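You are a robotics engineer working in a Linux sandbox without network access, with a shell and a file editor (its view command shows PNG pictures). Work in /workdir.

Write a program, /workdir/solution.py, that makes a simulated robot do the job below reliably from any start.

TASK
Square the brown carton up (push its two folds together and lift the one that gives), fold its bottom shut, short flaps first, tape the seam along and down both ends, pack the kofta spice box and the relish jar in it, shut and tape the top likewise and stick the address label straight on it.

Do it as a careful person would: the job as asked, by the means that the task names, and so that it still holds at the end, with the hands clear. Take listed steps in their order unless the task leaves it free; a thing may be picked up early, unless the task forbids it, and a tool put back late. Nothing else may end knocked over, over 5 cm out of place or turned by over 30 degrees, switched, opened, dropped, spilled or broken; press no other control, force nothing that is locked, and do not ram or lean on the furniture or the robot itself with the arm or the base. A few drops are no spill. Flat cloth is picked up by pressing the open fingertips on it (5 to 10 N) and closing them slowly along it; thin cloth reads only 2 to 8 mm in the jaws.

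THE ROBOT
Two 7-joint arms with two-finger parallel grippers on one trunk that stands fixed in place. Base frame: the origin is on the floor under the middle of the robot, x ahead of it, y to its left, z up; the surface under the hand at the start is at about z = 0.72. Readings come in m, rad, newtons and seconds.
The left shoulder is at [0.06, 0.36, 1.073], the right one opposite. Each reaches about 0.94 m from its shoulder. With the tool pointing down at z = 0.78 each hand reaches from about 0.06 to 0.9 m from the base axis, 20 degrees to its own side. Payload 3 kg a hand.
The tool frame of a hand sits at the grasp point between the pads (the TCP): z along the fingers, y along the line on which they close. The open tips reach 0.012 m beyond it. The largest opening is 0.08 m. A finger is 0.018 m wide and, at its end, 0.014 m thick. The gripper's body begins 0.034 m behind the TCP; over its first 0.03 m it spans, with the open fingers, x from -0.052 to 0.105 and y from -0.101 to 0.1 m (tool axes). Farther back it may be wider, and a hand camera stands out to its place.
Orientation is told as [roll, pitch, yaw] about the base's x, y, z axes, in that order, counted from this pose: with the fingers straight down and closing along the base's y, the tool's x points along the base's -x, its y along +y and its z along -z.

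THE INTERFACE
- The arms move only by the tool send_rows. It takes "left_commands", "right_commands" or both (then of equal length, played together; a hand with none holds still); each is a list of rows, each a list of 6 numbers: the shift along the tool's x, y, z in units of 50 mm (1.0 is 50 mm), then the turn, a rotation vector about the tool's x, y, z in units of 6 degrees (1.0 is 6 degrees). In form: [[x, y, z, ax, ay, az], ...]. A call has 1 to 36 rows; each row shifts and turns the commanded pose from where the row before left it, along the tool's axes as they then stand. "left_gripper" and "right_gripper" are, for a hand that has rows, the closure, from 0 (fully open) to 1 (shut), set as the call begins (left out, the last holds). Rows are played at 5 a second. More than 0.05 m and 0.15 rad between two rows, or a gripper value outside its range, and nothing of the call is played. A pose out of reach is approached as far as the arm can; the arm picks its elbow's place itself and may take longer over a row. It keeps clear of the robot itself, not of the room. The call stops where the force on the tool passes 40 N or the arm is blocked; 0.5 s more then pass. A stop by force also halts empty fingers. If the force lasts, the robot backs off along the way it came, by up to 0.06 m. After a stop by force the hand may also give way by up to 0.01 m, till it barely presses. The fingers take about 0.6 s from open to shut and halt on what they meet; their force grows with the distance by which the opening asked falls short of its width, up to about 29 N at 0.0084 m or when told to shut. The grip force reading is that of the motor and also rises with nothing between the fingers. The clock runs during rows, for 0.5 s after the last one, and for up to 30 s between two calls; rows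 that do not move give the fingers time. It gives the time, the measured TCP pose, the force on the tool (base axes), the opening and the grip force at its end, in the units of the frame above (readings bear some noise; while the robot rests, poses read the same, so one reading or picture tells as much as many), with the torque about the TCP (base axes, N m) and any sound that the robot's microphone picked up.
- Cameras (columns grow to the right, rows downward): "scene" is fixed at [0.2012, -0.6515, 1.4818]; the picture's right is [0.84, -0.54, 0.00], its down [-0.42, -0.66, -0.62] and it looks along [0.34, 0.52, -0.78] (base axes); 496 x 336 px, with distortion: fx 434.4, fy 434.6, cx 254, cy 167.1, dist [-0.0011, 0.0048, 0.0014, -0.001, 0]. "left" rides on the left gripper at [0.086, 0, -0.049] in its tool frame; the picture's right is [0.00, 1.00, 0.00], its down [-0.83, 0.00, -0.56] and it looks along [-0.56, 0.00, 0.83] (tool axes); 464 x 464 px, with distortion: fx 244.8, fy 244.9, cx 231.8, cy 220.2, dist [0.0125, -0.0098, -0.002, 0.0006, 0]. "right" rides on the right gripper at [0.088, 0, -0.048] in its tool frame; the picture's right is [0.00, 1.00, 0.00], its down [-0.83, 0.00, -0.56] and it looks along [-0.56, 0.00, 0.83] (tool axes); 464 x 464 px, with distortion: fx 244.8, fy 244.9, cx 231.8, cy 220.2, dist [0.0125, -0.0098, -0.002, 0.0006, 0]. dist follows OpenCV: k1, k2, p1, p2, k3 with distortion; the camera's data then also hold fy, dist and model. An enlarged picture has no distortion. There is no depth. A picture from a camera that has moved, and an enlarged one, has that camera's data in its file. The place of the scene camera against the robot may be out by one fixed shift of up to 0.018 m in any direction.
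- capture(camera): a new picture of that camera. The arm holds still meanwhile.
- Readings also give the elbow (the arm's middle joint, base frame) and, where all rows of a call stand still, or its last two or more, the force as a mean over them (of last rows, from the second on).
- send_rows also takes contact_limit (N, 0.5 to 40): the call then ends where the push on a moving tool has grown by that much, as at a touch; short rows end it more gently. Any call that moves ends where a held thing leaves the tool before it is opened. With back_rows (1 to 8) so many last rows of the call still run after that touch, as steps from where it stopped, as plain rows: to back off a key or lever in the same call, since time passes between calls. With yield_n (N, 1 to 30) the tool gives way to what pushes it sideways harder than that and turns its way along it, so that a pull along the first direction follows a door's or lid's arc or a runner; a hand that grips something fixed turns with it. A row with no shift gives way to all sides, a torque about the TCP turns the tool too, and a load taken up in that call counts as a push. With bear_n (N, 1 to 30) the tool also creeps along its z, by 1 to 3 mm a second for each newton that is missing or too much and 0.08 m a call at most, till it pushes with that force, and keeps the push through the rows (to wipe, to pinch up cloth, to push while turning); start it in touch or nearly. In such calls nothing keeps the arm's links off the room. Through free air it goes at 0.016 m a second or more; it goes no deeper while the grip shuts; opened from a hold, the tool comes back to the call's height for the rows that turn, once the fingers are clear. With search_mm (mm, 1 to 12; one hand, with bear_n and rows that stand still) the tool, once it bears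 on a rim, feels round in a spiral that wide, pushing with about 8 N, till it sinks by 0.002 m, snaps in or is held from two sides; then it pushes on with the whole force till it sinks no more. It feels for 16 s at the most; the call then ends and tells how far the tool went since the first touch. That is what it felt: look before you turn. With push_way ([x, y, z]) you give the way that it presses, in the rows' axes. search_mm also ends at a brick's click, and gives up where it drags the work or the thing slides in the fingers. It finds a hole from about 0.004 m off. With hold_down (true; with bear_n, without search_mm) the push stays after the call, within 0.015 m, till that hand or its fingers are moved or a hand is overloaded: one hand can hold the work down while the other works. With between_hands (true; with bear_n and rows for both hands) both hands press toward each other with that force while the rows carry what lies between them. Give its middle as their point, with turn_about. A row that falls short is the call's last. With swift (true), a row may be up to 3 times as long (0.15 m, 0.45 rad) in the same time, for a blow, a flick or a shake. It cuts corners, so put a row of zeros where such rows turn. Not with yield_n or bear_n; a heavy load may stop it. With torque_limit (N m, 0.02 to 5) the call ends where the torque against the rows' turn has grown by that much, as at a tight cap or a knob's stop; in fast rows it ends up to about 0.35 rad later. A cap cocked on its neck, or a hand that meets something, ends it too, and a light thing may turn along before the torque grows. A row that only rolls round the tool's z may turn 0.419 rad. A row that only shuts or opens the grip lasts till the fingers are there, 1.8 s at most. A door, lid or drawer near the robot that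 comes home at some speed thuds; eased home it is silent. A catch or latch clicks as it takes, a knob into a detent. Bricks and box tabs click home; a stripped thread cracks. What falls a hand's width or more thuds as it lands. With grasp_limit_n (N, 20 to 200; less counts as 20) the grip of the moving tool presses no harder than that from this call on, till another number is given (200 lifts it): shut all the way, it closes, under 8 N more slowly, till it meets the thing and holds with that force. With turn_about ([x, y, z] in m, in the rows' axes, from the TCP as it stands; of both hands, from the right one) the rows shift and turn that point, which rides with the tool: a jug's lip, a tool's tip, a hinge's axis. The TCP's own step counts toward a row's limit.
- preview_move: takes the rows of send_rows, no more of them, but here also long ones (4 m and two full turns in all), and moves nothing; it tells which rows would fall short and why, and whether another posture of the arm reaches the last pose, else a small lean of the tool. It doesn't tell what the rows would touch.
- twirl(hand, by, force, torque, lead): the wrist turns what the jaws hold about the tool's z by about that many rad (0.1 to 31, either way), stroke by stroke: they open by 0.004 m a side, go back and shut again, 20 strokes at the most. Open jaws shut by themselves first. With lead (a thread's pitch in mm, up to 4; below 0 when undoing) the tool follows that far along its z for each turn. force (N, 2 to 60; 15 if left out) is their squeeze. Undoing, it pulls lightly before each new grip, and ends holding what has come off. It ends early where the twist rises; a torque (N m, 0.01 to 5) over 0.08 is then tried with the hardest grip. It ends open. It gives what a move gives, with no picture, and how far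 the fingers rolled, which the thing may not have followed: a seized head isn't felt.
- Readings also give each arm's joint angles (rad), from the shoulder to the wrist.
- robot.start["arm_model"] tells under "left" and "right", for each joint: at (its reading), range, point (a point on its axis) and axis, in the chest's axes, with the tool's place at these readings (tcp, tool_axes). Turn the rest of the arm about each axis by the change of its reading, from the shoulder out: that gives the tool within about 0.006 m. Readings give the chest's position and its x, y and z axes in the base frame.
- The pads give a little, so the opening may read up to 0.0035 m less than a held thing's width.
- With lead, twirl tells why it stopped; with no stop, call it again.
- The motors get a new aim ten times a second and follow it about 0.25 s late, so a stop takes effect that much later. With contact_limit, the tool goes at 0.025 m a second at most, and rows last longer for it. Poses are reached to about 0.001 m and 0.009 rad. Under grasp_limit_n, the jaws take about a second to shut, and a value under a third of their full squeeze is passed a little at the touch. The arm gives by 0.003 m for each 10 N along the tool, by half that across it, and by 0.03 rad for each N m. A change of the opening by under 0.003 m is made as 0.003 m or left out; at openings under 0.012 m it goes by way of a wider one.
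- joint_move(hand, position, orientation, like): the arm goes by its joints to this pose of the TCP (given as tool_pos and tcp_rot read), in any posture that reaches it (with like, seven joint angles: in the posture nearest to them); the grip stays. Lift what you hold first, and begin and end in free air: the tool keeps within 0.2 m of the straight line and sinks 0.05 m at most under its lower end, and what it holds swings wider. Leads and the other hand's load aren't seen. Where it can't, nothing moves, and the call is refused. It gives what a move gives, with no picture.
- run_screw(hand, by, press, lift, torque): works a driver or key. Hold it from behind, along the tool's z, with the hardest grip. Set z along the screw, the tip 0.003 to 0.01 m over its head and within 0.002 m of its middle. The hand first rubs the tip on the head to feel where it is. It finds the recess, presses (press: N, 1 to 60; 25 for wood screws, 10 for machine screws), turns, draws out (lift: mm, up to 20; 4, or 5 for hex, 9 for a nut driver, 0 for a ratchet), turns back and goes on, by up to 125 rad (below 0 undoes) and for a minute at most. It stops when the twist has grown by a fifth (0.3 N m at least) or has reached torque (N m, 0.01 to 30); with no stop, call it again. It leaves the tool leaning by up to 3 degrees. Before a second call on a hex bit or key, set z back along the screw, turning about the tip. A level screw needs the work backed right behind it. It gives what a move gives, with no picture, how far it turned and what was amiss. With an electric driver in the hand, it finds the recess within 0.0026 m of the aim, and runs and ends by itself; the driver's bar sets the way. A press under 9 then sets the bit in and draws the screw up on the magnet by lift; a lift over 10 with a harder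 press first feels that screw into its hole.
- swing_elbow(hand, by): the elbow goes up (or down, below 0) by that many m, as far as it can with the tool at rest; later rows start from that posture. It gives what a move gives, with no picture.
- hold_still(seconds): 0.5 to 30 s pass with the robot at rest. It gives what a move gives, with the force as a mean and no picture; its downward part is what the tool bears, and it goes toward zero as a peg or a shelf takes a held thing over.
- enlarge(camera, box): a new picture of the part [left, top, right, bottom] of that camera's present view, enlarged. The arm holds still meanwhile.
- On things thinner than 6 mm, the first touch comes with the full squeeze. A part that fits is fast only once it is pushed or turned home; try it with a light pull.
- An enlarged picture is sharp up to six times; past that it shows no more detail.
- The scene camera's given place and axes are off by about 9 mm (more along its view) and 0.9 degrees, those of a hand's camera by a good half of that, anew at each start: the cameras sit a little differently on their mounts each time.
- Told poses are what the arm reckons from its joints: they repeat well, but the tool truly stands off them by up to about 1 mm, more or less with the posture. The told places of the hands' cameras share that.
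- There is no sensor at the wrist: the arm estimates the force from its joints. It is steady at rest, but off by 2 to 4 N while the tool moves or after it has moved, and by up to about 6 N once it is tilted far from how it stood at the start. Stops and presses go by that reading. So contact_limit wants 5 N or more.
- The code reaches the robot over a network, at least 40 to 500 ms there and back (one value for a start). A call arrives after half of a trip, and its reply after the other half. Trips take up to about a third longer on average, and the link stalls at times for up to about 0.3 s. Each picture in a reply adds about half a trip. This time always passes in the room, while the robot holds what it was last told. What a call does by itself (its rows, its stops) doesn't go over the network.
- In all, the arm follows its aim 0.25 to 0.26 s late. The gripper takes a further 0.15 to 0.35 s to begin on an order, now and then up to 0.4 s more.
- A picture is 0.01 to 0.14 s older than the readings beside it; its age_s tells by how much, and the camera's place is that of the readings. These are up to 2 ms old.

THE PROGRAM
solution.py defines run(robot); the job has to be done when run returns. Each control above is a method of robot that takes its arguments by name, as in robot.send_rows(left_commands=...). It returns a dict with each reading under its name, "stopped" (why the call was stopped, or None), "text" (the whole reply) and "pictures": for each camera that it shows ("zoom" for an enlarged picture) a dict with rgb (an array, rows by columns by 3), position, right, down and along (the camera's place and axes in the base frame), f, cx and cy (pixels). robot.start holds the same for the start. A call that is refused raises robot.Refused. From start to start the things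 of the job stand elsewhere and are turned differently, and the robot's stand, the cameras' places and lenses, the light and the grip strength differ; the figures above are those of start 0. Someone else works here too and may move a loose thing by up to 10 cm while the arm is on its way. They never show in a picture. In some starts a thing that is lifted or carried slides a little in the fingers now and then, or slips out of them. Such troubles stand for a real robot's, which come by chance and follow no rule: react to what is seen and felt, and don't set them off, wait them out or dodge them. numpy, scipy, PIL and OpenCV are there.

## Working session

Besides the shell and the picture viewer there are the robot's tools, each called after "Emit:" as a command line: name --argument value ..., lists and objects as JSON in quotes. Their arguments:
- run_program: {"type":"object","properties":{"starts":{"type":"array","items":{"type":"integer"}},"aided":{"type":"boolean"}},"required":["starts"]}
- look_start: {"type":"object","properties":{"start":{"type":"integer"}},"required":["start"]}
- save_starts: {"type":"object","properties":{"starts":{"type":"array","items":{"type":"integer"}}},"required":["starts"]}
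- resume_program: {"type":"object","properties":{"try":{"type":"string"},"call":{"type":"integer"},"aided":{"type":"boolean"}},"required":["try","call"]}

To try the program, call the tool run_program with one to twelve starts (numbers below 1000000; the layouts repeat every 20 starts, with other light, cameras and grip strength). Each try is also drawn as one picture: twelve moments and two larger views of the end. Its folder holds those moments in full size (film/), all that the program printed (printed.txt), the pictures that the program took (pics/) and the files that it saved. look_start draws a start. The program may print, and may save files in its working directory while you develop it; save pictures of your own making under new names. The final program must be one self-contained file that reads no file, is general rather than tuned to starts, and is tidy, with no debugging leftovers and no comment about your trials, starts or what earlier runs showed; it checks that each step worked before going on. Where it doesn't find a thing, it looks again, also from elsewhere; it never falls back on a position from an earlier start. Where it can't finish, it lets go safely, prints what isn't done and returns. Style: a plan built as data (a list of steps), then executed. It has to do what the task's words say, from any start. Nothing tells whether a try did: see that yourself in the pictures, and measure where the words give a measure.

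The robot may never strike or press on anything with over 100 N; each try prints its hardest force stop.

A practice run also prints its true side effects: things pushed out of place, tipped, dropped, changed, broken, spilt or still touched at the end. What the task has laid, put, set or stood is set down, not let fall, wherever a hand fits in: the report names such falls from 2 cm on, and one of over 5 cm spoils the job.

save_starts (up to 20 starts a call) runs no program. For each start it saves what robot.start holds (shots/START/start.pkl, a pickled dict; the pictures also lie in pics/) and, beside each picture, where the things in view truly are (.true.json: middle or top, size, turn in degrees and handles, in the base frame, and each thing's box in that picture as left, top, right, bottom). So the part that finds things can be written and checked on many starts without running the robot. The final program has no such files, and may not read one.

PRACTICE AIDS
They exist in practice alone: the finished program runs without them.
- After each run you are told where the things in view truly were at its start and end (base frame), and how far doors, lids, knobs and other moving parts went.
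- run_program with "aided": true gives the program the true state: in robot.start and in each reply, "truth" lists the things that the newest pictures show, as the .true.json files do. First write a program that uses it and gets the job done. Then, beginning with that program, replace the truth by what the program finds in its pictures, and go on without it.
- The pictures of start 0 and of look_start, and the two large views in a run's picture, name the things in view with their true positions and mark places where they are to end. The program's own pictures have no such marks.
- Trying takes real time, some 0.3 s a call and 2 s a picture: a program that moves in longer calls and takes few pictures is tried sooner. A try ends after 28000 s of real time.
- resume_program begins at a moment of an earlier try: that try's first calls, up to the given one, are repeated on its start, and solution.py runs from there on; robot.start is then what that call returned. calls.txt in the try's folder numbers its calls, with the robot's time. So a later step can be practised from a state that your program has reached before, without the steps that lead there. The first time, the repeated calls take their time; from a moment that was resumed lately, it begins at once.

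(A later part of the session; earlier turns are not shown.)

```bash
cd /workdir/dev && cat src/h_scene* src/j_room*
```

```text
# ---------------------------------------------------------------- what is where

KEEPER = {"carton": "right", "gun": "right", "leaflet": "right", "label": "left", "jar": "left", "box": "left"}
PARK = {"left": Pose(vec(0.40, 0.25, 1.08), hand_axes(heading(135))),
        "right": Pose(vec(0.45, -0.52, 1.08), hand_axes(heading(-135)))}
PARK_JOINTS = {"left": [0.31, -0.61, 0.0, 2.63, 0.0, 1.12, -0.47], "right": [-0.39, -0.39, 0.0, 2.45, 0.0, 1.08, -1.18]}
ASIDE = {"left": Pose(vec(0.3, 0.68, 1.1), hand_axes(-X)),                   # while the other hand works on its side
         "right": Pose(vec(0.16, -0.76, 1.08), hand_axes(heading(-170)))}


class Job:
    """The arms, and what their cameras have shown so far."""

    def __init__(self, robot):
        self.arms = Arms(robot)
        self.mounts = {hand: np.zeros(6) for hand in HANDS}
        self.greys = dict.fromkeys(HANDS)
        self.table = None
        self.places, self.shapes = {}, {}          # of the things on the table
        self.spots = {}                            # where the carton is to be squared, stood up and worked on
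        self.needed = None                         # points of the room that this takes
        self.rim = None                            # height of the carton's upper hinges, once it stands
        self.shear, self.flaps = 2.0, OPEN         # the angle between its walls, and those of its upper flaps
        self.inside = None                         # how it looked inside when the last thing had been packed
        self.seen_done = set()                     # the things found, the seams taped, the things packed, the label stuck
        self.held = None                           # what is held, by which hand, and a pose to set it down in

    @property
    def carton(self):
        return self.places["carton"]

    def flap(self, which):
        return Flap.of(self.carton, self.rim, which, self.flaps[which])

    def note(self, name, place, shape=None):
        self.places[name], self.shapes[name] = place, shape or blocks_of(name, place)

    def blocks_besides(self, *names):
        return [block for name, shape in self.shapes.items() if name not in names for block in shape]

    def table_margin(self, points):
        """How far the points lie inside the table's front and left edges."""
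        return (((points - self.table.at()) @ self.table.axes)[..., :2] * (1, -1)).min()

    def untwist(self):
        """Brings the elbows back on top, where they keep clear of each other."""
        if max(map(self.arms.twist, HANDS)) > 25:
            self.arms.rise()
            with suppress(Trouble):
                self.arms.fly_both([PARK[hand] for hand in HANDS])
        for hand in HANDS:
            if self.arms.twist(hand) > 25:
                self.arms.take_posture(hand, PARK[hand], PARK_JOINTS[hand])

    def look(self, hand):
        view = View(self.arms.picture(hand), self.mounts[hand], self.greys[hand])
        self.greys[hand] = view.grey
        for each in HANDS:
            view.hide(hand_blocks(self.arms.pose(each), self.arms.width(each), whole=each != hand))
        return view

    def look_from(self, hand, pose):
        self.arms.fly(hand, pose, rest=1)
        return self.look(hand)

    def seek(self, name, views=(), near=None, roughly=False):
        """Finds a thing in the views; failing that, from one lookout after another."""
        hand = KEEPER[name]
        side = 1 if hand == "left" else -1
        lookouts = [viewpoint(vec(x, y * side - 0.1, 1.17), vec(x + 0.12, y * side - 0.1, TABLE), 0)
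                    for x, y in ((0.36, 0.2), (0.58, 0.2), (0.55, 0.42), (0.36, 0.42))]
        others = [face for block in self.blocks_besides(name) for face in block.faces()]
        place = find(name, views, near, others, roughly) if views else None
        for lookout in lookouts:
            if place is None:
                self.arms.rise()
                self.arms.fly_both([lookout if each == hand else PARK[each] for each in HANDS], rest=1)
                place = find(name, [self.look(hand)], None, others, roughly)
        require(place, f"the {name} is nowhere to be seen")
        self.note(name, place)
        return place

    def confirm(self, name, hand):
        """Places the thing more exactly from close by. If it has been moved, looks for it and gives up the move."""
        before = self.places[name]
        values, found = fit_outline([self.look(hand)], LOOKS[name].outline, before, (0.01, 0.01, 5), (20, 12, 7, 4, 2.5))
        if found < 0.25 or before.distance(Place(*values)) > 0.012:
            self.arms.rise(hand, rest=1)
            self.seek(name, [self.look(hand)], near=before)
            raise Trouble(f"the {name} is not where it was")
        self.note(name, Place(*values))

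    def watch(self, target, yaws=(135, -105)):
        """A view of the target from either side."""
        self.arms.rise(height=target[2] + 0.12)
        self.arms.fly_both([Pose(target + heading(yaw) * 0.17 + Z * 0.23, hand_axes(heading(yaw))) for yaw in yaws],
                           grips=(0, 0), rest=1)
        return [self.look(hand) for hand in HANDS]

    def measure_lying(self, guess, shear):
        """Places the carton that lies on its side, and finds how far it is opened."""
        views = self.watch(guess.at(z=TABLE + 0.17))
        values, found = max((fit_outline(views, LYING, (*guess, start), (0.03, 0.03, 10, 15), (20, 12, 7, 4, 2.5))
                             for start in (shear, 55, 20)), key=lambda fit: fit[1])
        require(found > 0.3, "the carton doesn't lie as expected")
        place, self.shear = Place(*values[:3]), values[3]
        self.note("carton", place, [Block.standing(place, (-0.115, 0.15), (-0.127, 0.127), (0, 0.16))])

    def measure_standing(self, flaps=None, guess=None, views=None):
        """Places the standing carton, and finds the angles of its walls and upper flaps. Returns the views."""
        guess, flaps = guess or self.carton, self.flaps if flaps is None else flaps
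        views = views or self.watch(guess.at(z=self.rim))
        values, found = fit_standing(views, self.rim, guess, self.shear, flaps)
        if found < 0.5:
            chart = Chart(guess.x + vec(-0.3, 0.3), guess.y + vec(-0.3, 0.3), 0.005)
            rough, _ = chart.best_place(chart.mean(views, lambda v: v.card, self.rim - 0.02) ** 2,
                                        lambda p: [quad(p.at(-END, -SIDE), p.along * 2 * END, p.across * 2 * SIDE)],
                                        guess.yaw + np.arange(-40, 41, 8))
            values, found = max((values, found), fit_standing(views, self.rim, rough, self.shear, flaps), key=lambda fit: fit[1])
        require(found > 0.3, "the carton doesn't stand as expected")
        place, self.shear, self.flaps = Place(*values[:3]), values[3], values[4:]
        self.note("carton", place, [standing_block(place, self.rim, -min(self.flaps))])
        return views

    def find_carton(self):
        if self.rim:
            self.measure_standing()
        elif self.shear > 6:
            self.measure_lying(self.carton, self.shear)
        else:
            middle = self.carton.at(0.075)
            middle[0] = min(middle[0], 0.68)
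            self.arms.rise()
            self.seek("carton", [self.look_from("right", viewpoint(middle + vec(-0.11, 0, 0.36), middle, 0))], near=self.carton)


def survey(job):
    """Finds all things, and from several views of two of them, how the cameras sit on their mounts."""
    arms = job.arms
    job.shapes.clear()
    arms.fly_both([viewpoint(vec(0.42, y, 1.2), vec(0.56, y, TABLE), 0) for y in (0.12, -0.4)], grips=(0, 0), rest=1)
    views = {hand: [job.look(hand)] for hand in HANDS}
    carton = job.seek("carton", views["left"] + views["right"], roughly=True)
    label = job.seek("label", views["left"], roughly=True)
    for hand, side, target in (("right", 1, carton.at(0.075)), ("left", -1, (carton.at(-0.1) + label.at()) / 2)):
        target[0] = min(target[0], 0.66)
        for yaw, offset in ((0, vec(-0.12, 0.02, 0.33)), (90, vec(-0.03, -0.11, 0.36)), (160, vec(0.06, -0.05, 0.36))):
            views[hand].append(job.look_from(hand, viewpoint(target + offset * (1, side, 1), target, yaw * side)))
        arms.fly(hand, PARK[hand])
        job.mounts[hand] = fit_mount(views[hand], [(LYING, carton), (LABEL, label)])
    job.table = find_table(views["left"] + views["right"])
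    for name in ("carton", "label", "gun", "leaflet", "jar", "box"):
        job.seek(name, views["left"] + views["right"] if name == "leaflet" else views[KEEPER[name]])
    job.seen_done.add("survey")

# ---------------------------------------------------------------- steps: making room

def choose_spots(job):
    """Picks the places where the carton is squared, stood up and worked on: in reach and clear of what must stay."""
    fixed = job.blocks_besides("carton", "jar", "box")
    flat, sweep, sheet = job.carton, squaring_room(), sheet_room(Place(0, 0))

    def way_room(place):
        return clearance(placed(sheet, place), fixed)

    def for_squaring(place):
        left, right = zip(*[squaring(drifted(place, angle), angle, 0) for angle in (2, 90, 137)])
        pinch = roof_pinch(place.shifted(DRIFT), 88)
        pinches = [pinch.moved(-place.across * 0.04), *lifted_by_roof(pinch, place)]
        reach = min(reach_margin("left", [*left[:2], *pinches]), reach_margin("right", right))
        support = job.table_margin(np.array([place.at(along, -HEIGHT / 2) for along in (-0.12, 0.27)])) - 0.02
        way = max(map(way_room, corners_between(flat, place))) + 0.008
        return min(clearance(placed(sweep, place), fixed), reach, support, way, 0.015) - 0.03 * place.distance(flat)

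    def for_standing(place):
        reach = reach_margin("left", [Flap.of(place, RIM_INVERTED, LEFT_SIDE).pinch(-1).raised(0.05)])
        support = job.table_margin(place.at()) - 0.14
        return min(clearance(placed(stand, place), fixed), reach, support, 0.025) - 0.02 * place.distance(work)

    def for_working(place):
        reach = min(reach_margin("right", taping_extremes(place, RIM_INVERTED) + taping_extremes(place, RIM_UPRIGHT)),
                    reach_margin("left", [astride_seam(place, RIM_INVERTED, 0.05).raised(0.13)]))
        support = job.table_margin(place.at()) - 0.12
        room = clearance(place.at(z=0) + rooms[place.yaw], fixed)
        handle = np.linalg.norm((place.at(-0.332) - SHOULDER["right"])[:2]) - 0.11
        packing = 0.57 - np.linalg.norm((place.at() - SHOULDER["right"])[:2])
        return min(room, reach, support, handle, packing, 0.02) - 0.0004 * place.yaw - 0.02 * abs(place.y + 0.16)

    rooms, stand = {yaw: working_room(yaw) for yaw in (15, 20, 25, 30)}, standing_room()
    work = max((Place(*p) for p in product(np.arange(0.45, 0.6, 0.01), np.arange(-0.25, -0.07, 0.015), rooms)), key=for_working)
    upend = max((Place(x, y, -90) for x, y in product(np.arange(0.44, 0.62, 0.02), np.arange(-0.24, 0, 0.02))), key=for_standing)
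    square = max((flat.shifted(*shift) for shift in product(np.arange(-8, 9) * 0.015, np.arange(-12, 4) * 0.015)), key=for_squaring)
    corner = max(corners_between(flat, square), key=way_room)
    job.spots = {"flat": flat, "corner": corner, "square": square, "stand": upend, "work": work}
    job.needed = underside(sheet_room(flat, corner), placed(sweep, square), placed(stand, upend), work.at(z=0) + rooms[work.yaw])


def grasp_margin(name, hand, pose, blocks):
    """The room and reach that a hand has to spare when it takes the thing in that pose."""
    reach = reach_margin(hand, [pose, pose.raised(0.2)])
    return reach if reach < -0.01 else min(reach, 0.025, clearance(hand_points([pose], OPENING[name]), blocks))


def best_grasp(job, name, hand, poses):
    """The easiest of the poses, and its margin."""
    margins = [grasp_margin(name, hand, pose, job.blocks_besides(name)) for pose in poses]
    efforts = [0.00004 * abs(twist_and_lean(hand, pose)[0] - (60 if hand == "right" else -70))
               + 0.1 * np.linalg.norm(pose.p - job.places[name].at()) for pose in poses]
    best = np.argmax(np.subtract(margins, efforts))
    return poses[best], margins[best]


def handy(job, name, place):
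    """The margin with which the right hand can take the thing from that place when the carton stands open."""
    blocks = job.blocks_besides(name, "box", "carton") + [standing_block(job.carton if job.rim else job.spots["work"], RIM_UPRIGHT, 50)]
    return max(grasp_margin(name, "right", pose, blocks) for pose in packing_grasps(name, place)[::2 if name == "jar" else 1])


def take(job, name, hand, grasps):
    """Looks at the thing from just above and shuts the fingers on it. Returns the grasp."""
    arms = job.arms
    pose, margin = best_grasp(job, name, hand, grasps(name, job.places[name]))
    require(margin > -0.008, f"the {hand} hand can't get at the {name}")
    arms.rise(hand)
    arms.fly(hand, pose.at_height(1.03), pose.raised(0.14), grip=1 - OPENING[name] / 0.08, rest=1)
    for height in (0.06, 0.0):
        job.confirm(name, hand)
        pose = min(grasps(name, job.places[name]), key=lambda other: np.abs(other.R - pose.R).sum() + 10 * np.linalg.norm(other.p - pose.p))
        touched = arms.go(hand, pose.raised(height), rest=1, **({} if height else {"contact_limit": 12}))
        require(not touched, f"the hand met something on its way down to the {name}")
    job.held = (name, hand, pose)
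    arms.go(hand, grip=1, rest=4)
    del job.shapes[name]
    require(abs(arms.width(hand) - THICKNESS[name]) < 0.007, f"the {name} is not properly between the fingers")
    return pose


def set_down(job, pose):
    """Lowers what is held until it stands, and lets go."""
    arms, (name, hand, _) = job.arms, job.held
    job.held = (name, hand, pose)
    if arms.aim[hand].p[2] > pose.p[2] + 0.04:
        arms.go(hand, pose.raised(0.035), step=0.03)
    with suppress(Trouble):
        arms.go(hand, pose.raised(-0.002), contact_limit=8)
    arms.go(hand, grip=1 - OPENING[name] / 0.08, rest=4)
    job.held = None


def leeway(job, blocks):
    """How far the blocks keep from the room that the carton takes until it stands."""
    return 0.05 if job.rim else clearance(job.needed, blocks)


def relocate(job, name):
    """Moves the jar or the box out of the way, if possible to where the right hand gets at it."""
    arms, others = job.arms, job.blocks_besides(name)
    fellow = job.places["box" if name == "jar" else "jar"]

    def freedom(place):
        points = np.concatenate([block.points(0.03) for block in blocks_of(name, place)])
        return min(leeway(job, blocks_of(name, place)), clearance(points, others), job.table_margin(points) - 0.02,
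                   place.distance(fellow) - 0.13, 0.025)

    def releases(spot):
        turns = [turn(Z, spot.yaw - start.yaw + yaw) for yaw in range(0, 360, 60 if name == "jar" else 180)]
        return [Pose(spot.at() + T @ (grasp.p - start.at()), T @ grasp.R) for T in turns]

    def worth(spot):
        room = max(grasp_margin(name, hand, pose, others) for pose in releases(spot))
        return 3 * min(room, 0.012) + np.clip(handy(job, name, spot), 0, 0.02) - 0.02 * spot.distance(start)

    spots = [Place(*p) for p in product(np.arange(0.34, 0.72, 0.03), np.arange(0.0, 0.46, 0.03), (0,) if name == "jar" else (0, 45, 90, 135))]
    spots = [spot for spot in spots if freedom(spot) > 0.02] or [max(spots, key=freedom)]
    hand = max(HANDS, key=lambda hand: min(best_grasp(job, name, hand, moving_grasps(name, job.places[name]))[1], 0.006))
    arms.rise()
    arms.fly_both([PARK["left"] if hand == "left" else ASIDE["left"], PARK["right"]])
    grasp = take(job, name, hand, moving_grasps)
    start = job.places[name]
    spot = max(spots, key=worth)
    pose, _ = best_grasp(job, name, hand, releases(spot))
    lift = 0.095 if clearance(hand_points(glide(hand, grasp, pose), 0.08) + Z * 0.04, job.shapes["carton"]) > 0.01 else 0.21
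    arms.go(hand, grasp.raised(0.008), grasp.raised(0.024), grasp.raised(lift), step=0.03)
    arms.fly(hand, pose.raised(lift), step=0.035)
    job.places[name] = spot
    set_down(job, pose)
    arms.go(hand, pose.raised(0.14), rest=1)
    job.seek(name, [job.look(hand)], near=spot)
    arms.rise(hand)


def misplaced(job, name):
    """Whether the thing stands in the way, or where it can't be taken for packing."""
    return leeway(job, job.shapes[name]) < 0.012 or handy(job, name, job.places[name]) < 0.006


def arrange(job, name):
    """Moves the thing if it is misplaced; before the box, the jar if that stands close to it."""
    if name == "box" and misplaced(job, "box") and job.places["jar"].distance(job.places["box"]) < 0.125:
        relocate(job, "jar")
    if misplaced(job, name):
        relocate(job, name)


def room_is_clear(job):
    planned = job.spots and min(job.carton.distance(job.spots[spot]) for spot in ("flat", "square")) < 0.03
    return job.shear > 6 or planned and min(leeway(job, job.shapes[name]) for name in ("jar", "box")) > 0.006


def clear_room(job):
    """Decides where the work is to be done, and puts the jar and the box aside where needed."""
    choose_spots(job)
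    arrange(job, "jar")
    arrange(job, "box")
    job.arms.fly_both([PARK[hand] for hand in HANDS])
```

```bash
cd /workdir/dev && cat src/f_poses* src/m_close*
```

```text
# ---------------------------------------------------------------- where the hands go

DRIFT = 0.068                                                    # how far the carton slides while it is squared
GUN_GRIP = Pose(vec(-0.032, -0.0172, -0.003), FINGERS_DOWN)      # the hand, in the gun's axes


def pitched(way, pitch):
    """Tool axes with the fingers pointing that way and down by the pitch, one above the other."""
    return hand_axes(np.cross(Z, way), -way, 90 - pitch)


def squaring(base, angle, push, lift=0.0):
    """The fingertips at the two folds of the carton, which lies on a wall at `base` and is opened by the angle."""
    behind = CARD * sin(angle)
    if angle > 45:                                               # the rising wall must miss the left gripper
        behind = max(behind, 0.038 + CARD * sin(angle) - (0.059 - CARD * cos(angle)) * cos(angle) / sin(angle))
    low = np.interp(angle, (15, 30, 50), (0.003, 0.0045, 0.006))
    left = base.at(push - LENGTH / 2 - behind, 0, TABLE + low)
    right = base.at(LENGTH / 2 + WIDTH * cos(angle) - push, 0, TABLE + CARD + WIDTH * sin(angle) + lift)
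    return [Pose(point - R @ vec(-0.009, 0, TIP), R)
            for point, R in ((left, hand_axes(-base.along, lean=5)), (right, hand_axes(base.along, lean=4)))]


def drifted(flat, angle):
    """The carton is slid to the right as it opens, so that it has room to lean over to the left."""
    return flat.shifted(np.interp(angle, (30, 50, 90), (0, 0.04, 0.085)))


def roof_pinch(lying, shear):
    """The left hand round the edge of the lying carton's uppermost bottom flap."""
    edge = lying.at(WIDTH * cos(shear), -HEIGHT / 2 - FLAP, TABLE + 1.5 * CARD + WIDTH * sin(shear))
    R = pitched(lying.across, 45)
    return Pose(edge + R @ vec(0, 0.011, 0.010), R)


def lifted_by_roof(pinch, lying):
    """The way up from there, on which the carton swings round to hang."""
    return [Pose(pinch.p + (Z + lying.across * 0.6) * rise, pitched(lying.across, pitch))
            for rise, pitch in ((0.08, 45), (0.12, 55), (0.15, 75), (0.15, 90))]


class Flap(NamedTuple):
    """An upper flap: the middle of its hinge, the way out of the carton and how far it is folded in."""
    hinge: np.ndarray
    out: np.ndarray
    angle: float

    @classmethod
    def of(cls, carton, rim, which, angle=0.0):
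        out, short = heading(carton.yaw + 90 * (which - 1)), which in (FAR_END, NEAR_END)
        return cls(carton.at(z=rim - SHORT_DROP * short) + out * (END_HINGE if short else SIDE_HINGE), out, angle)

    def pinch(self, camera_side):
        """The fingers round the middle of the flap's edge."""
        way, _ = flap_ways(self.out, self.angle)
        return Pose(self.hinge + way * (FLAP - 0.011), hand_axes(np.cross(self.out, Z) * camera_side, -self.out, self.angle))

    def on_edge(self, angle, R, push=0.0015):
        """The fingertips' end face on the flap's edge."""
        way, _ = flap_ways(self.out, angle)
        return tip_at(self.hinge + way * FLAP + self.out * CARD / 2 + R[:, 2] * push, R)

    def on_face(self, angle, radius, R, face=1, gap=0.0):
        """A fingertip on the flap's outer (1) or inner (-1) face."""
        way, normal = flap_ways(self.out, angle)
        return touching(self.hinge + way * radius + face * normal * (CARD / 2 + gap), face * normal, R)

    def beside_edge(self, angle, gap=0.0):
        """The side of the nearly upright fingers against the flap's edge."""
        way, _ = flap_ways(self.out, angle)
        return Pose(self.hinge + way * FLAP + self.out * (0.011 + gap), hand_axes(self.out, lean=8))


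def gun_on(carton, rim, along, up, pitch):
    """The right hand when the gun's roller is at that place over the seam, its handle raised by the pitch."""
    nose = carton.along * cos(pitch) - Z * sin(pitch)
    axes = np.column_stack([nose, np.cross(-carton.across, nose), -carton.across])
    return Pose(carton.at(along, 0, rim + up) + axes @ (GUN_GRIP.p - GUN_ROLLER), axes @ GUN_GRIP.R)


def astride_seam(carton, rim, along):
    """The left hand with one open finger on each long flap."""
    return Pose(carton.at(along, 0, rim + 0.006), hand_axes(carton.along * np.sign(along)))


def label_held(carton, along, up, pitch):
    """The left hand with the label's near end at that place over the lid."""
    return tip_at(carton.at(along, LABEL_ACROSS, RIM_UPRIGHT + CARD / 2 + up), pitched(carton.along, pitch))


def gun_blocks(hand):
    """The gun in the hand, as boxes."""
    axes = hand.R @ GUN_GRIP.R.T
    origin = hand.p - axes @ GUN_GRIP.p - axes @ (Z * GUN_Z)
    return [Block(origin + axes @ b.centre, axes @ b.axes, b.half) for b in blocks_of("gun", Place(0, 0))]


def skimming(start, end):
    """The way from one pose of the hand to another on which the gun stays just over the table."""
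    return [pose.raised(TABLE + 0.04 - min(block.points(1)[:, 2].min() for block in gun_blocks(pose)))
            for pose in glide("right", start, end)]


def squeezing(pivot, roll, push):
    """Both hands, nearly level, pressing on the long walls at the pivot (a place and its height)."""
    place, z = pivot
    up = turn(place.across, roll) @ Z
    poses = []
    for out, slant in ((place.across, 8 + roll / 6), (-place.across, 8)):
        fingers = -out * cos(slant) - up * sin(slant)
        camera = up * cos(slant) - out * sin(slant)
        R = np.column_stack([camera, np.cross(fingers, camera), fingers])
        poses.append(tip_at(place.at(z=z) + out * (SIDE - push + 0.009 * abs(sin(slant))), R))
    return poses


def quarter_turn(start, end, corner, push=0.006):
    """The squeezed carton turned by 90 degrees, its lowest edge (along, below the pivot) just over the table."""
    pairs = [squeezing(start, -90, push)]
    for angle in np.linspace(0, 90, 16):
        place = Place(*(vec(*start[0]) + (vec(*end[0]) - start[0]) * angle / 90))
        pairs.append(squeezing((place, TABLE + 0.013 + corner[0] * sin(angle) + corner[1] * cos(angle)), angle - 90, push))
    return pairs + [squeezing(end, 0, push)]


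def flip_turns(carton, goal):
    """Start, end and lowest edge of the two quarter turns that bring the inverted carton upright at the goal."""
    midway = goal._replace(yaw=min(goal.yaw, 12))
    return [((carton.shifted(-0.035), TABLE + 0.13), (midway.shifted(0.04), TABLE + END + 0.035), (END + 0.035, 0.13)),
            ((midway.shifted(0.002), TABLE + END + 0.02), (goal.shifted(0.02), TABLE + 0.087), (0.087, END + 0.02))]


def moving_grasps(name, place):
    """Ways to take a thing off the table, the plainest first."""
    if name == "gun":
        return [Pose(place.at(z=GUN_Z) + place.axes @ GUN_GRIP.p, place.axes @ GUN_GRIP.R)]
    if name == "jar":
        return [Pose(place.at(z=TABLE + 0.055), hand_axes(heading(yaw))) for yaw in range(0, 360, 20)]
    return [Pose(place.at(along * end, 0, TABLE + 0.037), hand_axes(place.along * end, lean=lean))
            for along, lean in ((0, 0), (-0.015, 0), (0.015, 0), (-0.02, -25), (0.02, 15)) for end in (1, -1)]


def packing_grasp(name, place, camera_way, floor=0.0):
    """The hand on the jar or the box, leaning so that it can reach the carton's floor."""
    ahead, z, lean = (0.0, 0.052, 34) if name == "jar" else (0.005, 0.033, 34)
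    return Pose(place.at(z=TABLE + floor + z) + camera_way * ahead, hand_axes(camera_way, lean=-lean))


def packing_grasps(name, place):
    ways = [heading(yaw) for yaw in range(0, 360, 20)] if name == "jar" else [place.along, -place.along]
    return [packing_grasp(name, place, way) for way in ways]


# ---------------------------------------------------------------- room to work in

@lru_cache
def hand_shape(opening):
    return np.concatenate([block.points() for block in hand_blocks(Pose(np.zeros(3), np.eye(3)), opening)])


def hand_points(poses, opening=0.0):
    return np.concatenate([pose.p + hand_shape(opening) @ pose.R.T for pose in poses])


def face_points(faces):
    u, v = np.reshape(np.meshgrid(*[np.linspace(0, 1, 14)] * 2), (2, -1, 1))
    return np.concatenate([face[0] + u * (face[1] - face[0]) + v * (face[3] - face[0]) for face in faces])


def underside(*clouds):
    """The lowest of the points over each bit of the table."""
    points = np.concatenate(clouds)
    points = points[np.argsort(points[:, 2])]
    _, first = np.unique(np.floor(points[:, :2] / 0.012) @ (1, 1000), return_index=True)
    return points[first]


def placed(points, place):
    return place.at(z=0) + points @ place.axes.T


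def clearance(points, blocks):
    """The least gap between the points and the blocks, up to 0.05."""
    low, high = points.min(0), points.max(0)
    near = [b for b in blocks if np.linalg.norm(b.centre - np.clip(b.centre, low, high)) < np.linalg.norm(b.half) + 0.05]
    return min([0.05] + [block.distance(points).min() for block in near])


def reach_margin(hand, poses):
    """How far the poses stay within the arm's reach, the wrist's turn and clear of the other arm's shoulder."""
    margins = []
    for pose in poses:
        stretch = np.linalg.norm(pose.wrist - SHOULDER[hand])
        twist = twist_and_lean(hand, pose)[0] - yaw_of(pose.p - SHOULDER[hand]) - (45 if hand == "right" else -45)
        margins += [stretch - 0.3, 0.775 - stretch, (155 - abs(twist)) / 1000,
                    np.linalg.norm(pose.wrist - SHOULDER[hand] * (1, -1, 1)) - 0.195]
    return min(margins)


def sheet_room(*places):
    """The flat carton at those places, counted as thick so that an overlap with anything shows in full."""
    points = underside(*[face_points(lying_faces(place)) for place in places])
    return np.concatenate([points, points + Z * 0.022])


def corners_between(start, goal):
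    """Where the flat carton turns the corner if it is slid first lengthwise, or first crosswise."""
    along, across, _ = (goal.at() - start.at()) @ start.axes
    return start.shifted(along), start.shifted(0, across)


def squaring_room():
    """What the hands and the carton sweep through while it is squared and stood up, in the flat carton's axes."""
    flat = Place(0, 0)
    lying = flat.shifted(DRIFT)
    pinch = roof_pinch(lying, 88)
    hands = [pose for angle in (2, 15, 30, 50, 90) for pose in squaring(drifted(flat, angle), angle, -0.01)]
    return np.concatenate([sheet_room(flat), underside(hand_points(hands + [pinch, pinch.moved(-Y * 0.045)], 0.056),
                                                       face_points(lying_faces((*lying, 110)) + lying_faces((*lying, 137))))])


def standing_room():
    return underside(face_points(standing_faces((0, 0, 0, 75, *OPEN), RIM_INVERTED)),
                     face_points(standing_faces((0, 0, -35, 90, *OPEN), RIM_INVERTED)))


def taping_extremes(carton, rim):
    return [gun_on(carton, rim, *way) for way in ((0.14, -0.06, 84), (-0.133, 0, 40), (-0.133, -0.06, 58))]


def working_room(yaw):
    """The same for all that is done to the carton at its working place, which has that yaw."""
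    carton = Place(0, 0, yaw)
    hands = [pose for turning in flip_turns(carton, carton) for pair in quarter_turn(*turning, -0.015)[1::4] for pose in pair]
    guns = taping_extremes(carton, RIM_UPRIGHT)
    return underside(hand_points(hands, 0.048), hand_points(guns, 0.022),
                     face_points(standing_faces((*carton, 90, *OPEN), RIM_INVERTED)),
                     *[block.points() for pose in guns for block in gun_blocks(pose)])

# ---------------------------------------------------------------- steps: flaps and tape

def fold_by_edge(job, hand, flap):
    """Takes a long flap by its edge and folds it flat; the push is mostly downward, so the carton stays put."""
    arms, start = job.arms, min(flap.angle, 55)

    def on_edge(angle, push=0.0015):
        return flap.on_edge(angle, hand_axes(flap.out, lean=np.interp(angle, (-20, 0, 60), (33, 25, 35))), push)

    arms.fly(hand, on_edge(start, -0.008).raised(0.05), on_edge(start, -0.008), grip=1, step=0.03, rest=1)
    arms.go(hand, on_edge(start), step=0.005, rest=2)
    arms.go(hand, *map(on_edge, np.arange(start + 3, 60, 3)), step=0.005)
    arms.go(hand, *[flap.on_face(angle, radius, hand_axes(flap.out, lean=38))
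                    for angle, radius in ((65, 0.062), (75, 0.05), (85, 0.045), (92, 0.042))], step=0.006, rest=2)


def fold_long_flaps(job):
    """The left hand holds the short flaps down while the right folds one long flap; then it folds the other."""
    arms, carton = job.arms, job.carton
    left, right = job.flap(LEFT_SIDE), job.flap(RIGHT_SIDE)
    holding = tip_at(carton.at(0, 0.03, job.rim - 0.008), hand_axes(carton.across, lean=12))
    arms.fly_both([holding.raised(0.14), Pose(right.hinge + right.out * 0.08 + Z * 0.17, hand_axes(right.out, lean=25))], grips=(0, 1))
    if left.angle < 25:
        arms.go("left", holding.raised(0.06), step=0.03)
        arms.go("left", holding, step=0.006, rest=2)
        fold_by_edge(job, "right", right)
        arms.go("left", holding.raised(0.04), holding.raised(0.13), step=0.02)
        fold_by_edge(job, "left", left)
    else:
        fold_by_edge(job, "left", left)
        fold_by_edge(job, "right", right)
    arms.go_both([arms.aim[hand].moved(Z * 0.09 + flap.out * 0.02) for hand, flap in zip(HANDS, (left, right))], step=0.015)
    job.measure_standing((45, 85, 45, 85))


def hold_seam(job, along):
    """The left fingers, one on each long flap, press them flat."""
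    pose = astride_seam(job.carton, job.rim, along)
    job.arms.fly("left", pose.raised(0.13), pose.raised(0.055), grip=0)
    job.arms.go("left", pose, step=0.006, rest=1)


def lay_gun_back(job):
    """Takes the gun off the carton sideways and carries it back, low over the table."""
    arms, (_, _, rest) = job.arms, job.held
    start, carton = arms.aim["right"], job.carton
    beside = start.moved(-carton.across * max(0, 0.15 + (start.p - carton.at()) @ carton.across))
    arms.go("right", beside, *skimming(beside, rest), step=0.035, spin=6)
    set_down(job, rest)


def tape_seam(job):
    """Runs the gun up the far end, along the seam and down the near end, cuts the tape and lays the gun back."""
    arms, carton = job.arms, job.carton
    aside = Pose(carton.at(0, 0.26, job.rim + 0.17), hand_axes(carton.across))
    wall, top = END + ROLLER_RADIUS, CARD / 2 + ROLLER_RADIUS

    def roll(*ways, **options):
        arms.go("right", *[gun_on(carton, job.rim, *way) for way in ways], **options)

    arms.fly_both([astride_seam(carton, job.rim, -0.09).moved(Z * 0.17 + carton.across * 0.06), PARK["right"]], grips=(0, None))
    rest = take(job, "gun", "right", moving_grasps)
    handle = handle_in(job.look("right"))
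    above = gun_on(carton, job.rim, wall + 0.015, 0.04, 84)
    beside = above.moved(-(carton.across + carton.along) * 0.16)
    arms.go("right", rest.raised(0.008), rest.raised(0.024), *skimming(rest, beside), step=0.035, spin=6)
    hold_seam(job, -0.09)
    arms.go("right", beside, above, step=0.035, rest=1)
    require((np.abs(handle_in(job.look("right")) - handle) < (25, 10)).all(), "the gun has slid in the fingers")
    with suppress(Trouble):
        arms.order("swing_elbow", hand="right", by=0.1)

    roll((wall + 0.012, -0.06, 84), step=0.02)
    roll((wall - 0.009, -0.06, 84), (wall - 0.011, -0.04, 78), (wall - 0.013, -0.02, 74), (wall - 0.014, -0.005, 74), step=0.004, rest=1)
    roll((wall + 0.004, 0, 76), (wall, 0.021, 82), (0.102, 0.021, 85), step=0.005)
    roll((0.102, top - 0.002, 85), (0.082, top - 0.003, 85), step=0.003, rest=1)
    arms.go("left", arms.aim["left"].raised(0.08))
    arms.fly("left", aside)
    roll((0.078, top - 0.004, 60), (0.07, top - 0.005, 50), step=0.005, spin=4)
    roll((0, top - 0.005, 50), (-0.085, top - 0.005, 42), step=0.008)
    hold_seam(job, 0.05)
    roll((-0.11, top - 0.004, 40), (-0.124, top - 0.003, 40), (-0.132, 0.003, 40), (-0.132, -0.008, 40), step=0.004)
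    roll((0.006 - wall, -0.008, 40), step=0.003, rest=1)
    roll((0.006 - wall, -0.058, 39), step=0.005, rest=1)
    arms.heard = ""
    roll((0.005 - wall, -0.058, 48), (0.001 - wall, -0.058, 57), spin=3, rest=2)
    roll((-wall - 0.02, -0.058, 50), step=0.015)
    if "snap" not in arms.heard:
        roll((-wall - 0.02, 0.05, 50), step=0.015)
    arms.go("left", arms.aim["left"].raised(0.12), step=0.03)
    lay_gun_back(job)
    job.note("gun", job.places["gun"])
    views = job.watch(carton.at(z=job.rim), (carton.yaw + 28, carton.yaw - 140))
    job.measure_standing(SHUT, views=views)
    require(tape_shows(views, job.carton, job.rim), "the tape doesn't lie as it should")
    job.seen_done.add(job.rim)


def splay_long_flaps(job):
    """Bends the long flaps outward, to make way for the hand that packs."""
    arms = job.arms
    flaps = job.flap(LEFT_SIDE), job.flap(RIGHT_SIDE)

    def inside(angle, gap=0.0):
        return [flap.on_face(angle, 0.062, hand_axes(flap.out, lean=15), -1, gap) for flap in flaps]

    start = max(flap.angle for flap in flaps)
    arms.fly_both([pose.raised(0.06) for pose in inside(start, 0.012)], grips=(1, 1), rest=2)
    arms.go_both(inside(start, 0.012), step=0.03)
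    arms.go_both(*map(inside, np.linspace(start, -100, 11)), step=0.008, rest=1)
    arms.go_both(*map(inside, (-80, -60, -40)), step=0.025)
    job.inside = interior(job.measure_standing((-50, 0, -50, 0)), job.carton)


def fold_short_flap(job, hand, which):
    """One hand folds a short top flap in, past level, so that it springs back no farther than half way."""
    arms, flap = job.arms, job.flap(which)
    camera_way, start = job.carton.across * (1 if hand == "left" else -1), flap.angle

    def folding(angle, push=0.0015):
        R = turn(np.cross(Z, camera_way), -8) @ hand_axes(camera_way, flap.out, np.clip(90 - angle, 0, 25))
        return flap.on_edge(angle, R, push) if angle < 66 else flap.on_face(angle, np.interp(angle, (105, 120), (0.062, 0.052)), R)

    arms.fly_both([folding(start, -0.008).raised(0.07) if each == hand else PARK[each] for each in HANDS], grips=(1, 1))
    arms.go(hand, folding(start, -0.008), step=0.03, rest=1)
    arms.go(hand, folding(start), step=0.005, rest=2)
    arms.go(hand, *map(folding, np.linspace(start, 120, 40)), step=0.006, rest=2)
    arms.go(hand, *map(folding, (100, 80)), folding(50, -0.01), folding(50, -0.01).raised(0.08), step=0.02)
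    job.measure_standing(np.where(np.arange(4) == which, 62, job.flaps))


def raise_long_flaps(job):
    """Both hands stand the splayed long flaps up again."""
    arms = job.arms
    flaps = job.flap(LEFT_SIDE), job.flap(RIGHT_SIDE)

    def outside(angle, gap=0.0):
        return [flap.beside_edge(angle, gap) for flap in flaps]

    start = min(flap.angle for flap in flaps)
    arms.fly_both([pose.raised(0.1) for pose in outside(start, 0.016)], outside(start, 0.016), grips=(1, 1))
    arms.go_both(*map(outside, np.linspace(start, 5, 12)), step=0.007, rest=2)
    arms.go_both(outside(-20), outside(-40), step=0.02)
    job.measure_standing((-16, 62, -16, 62))
```

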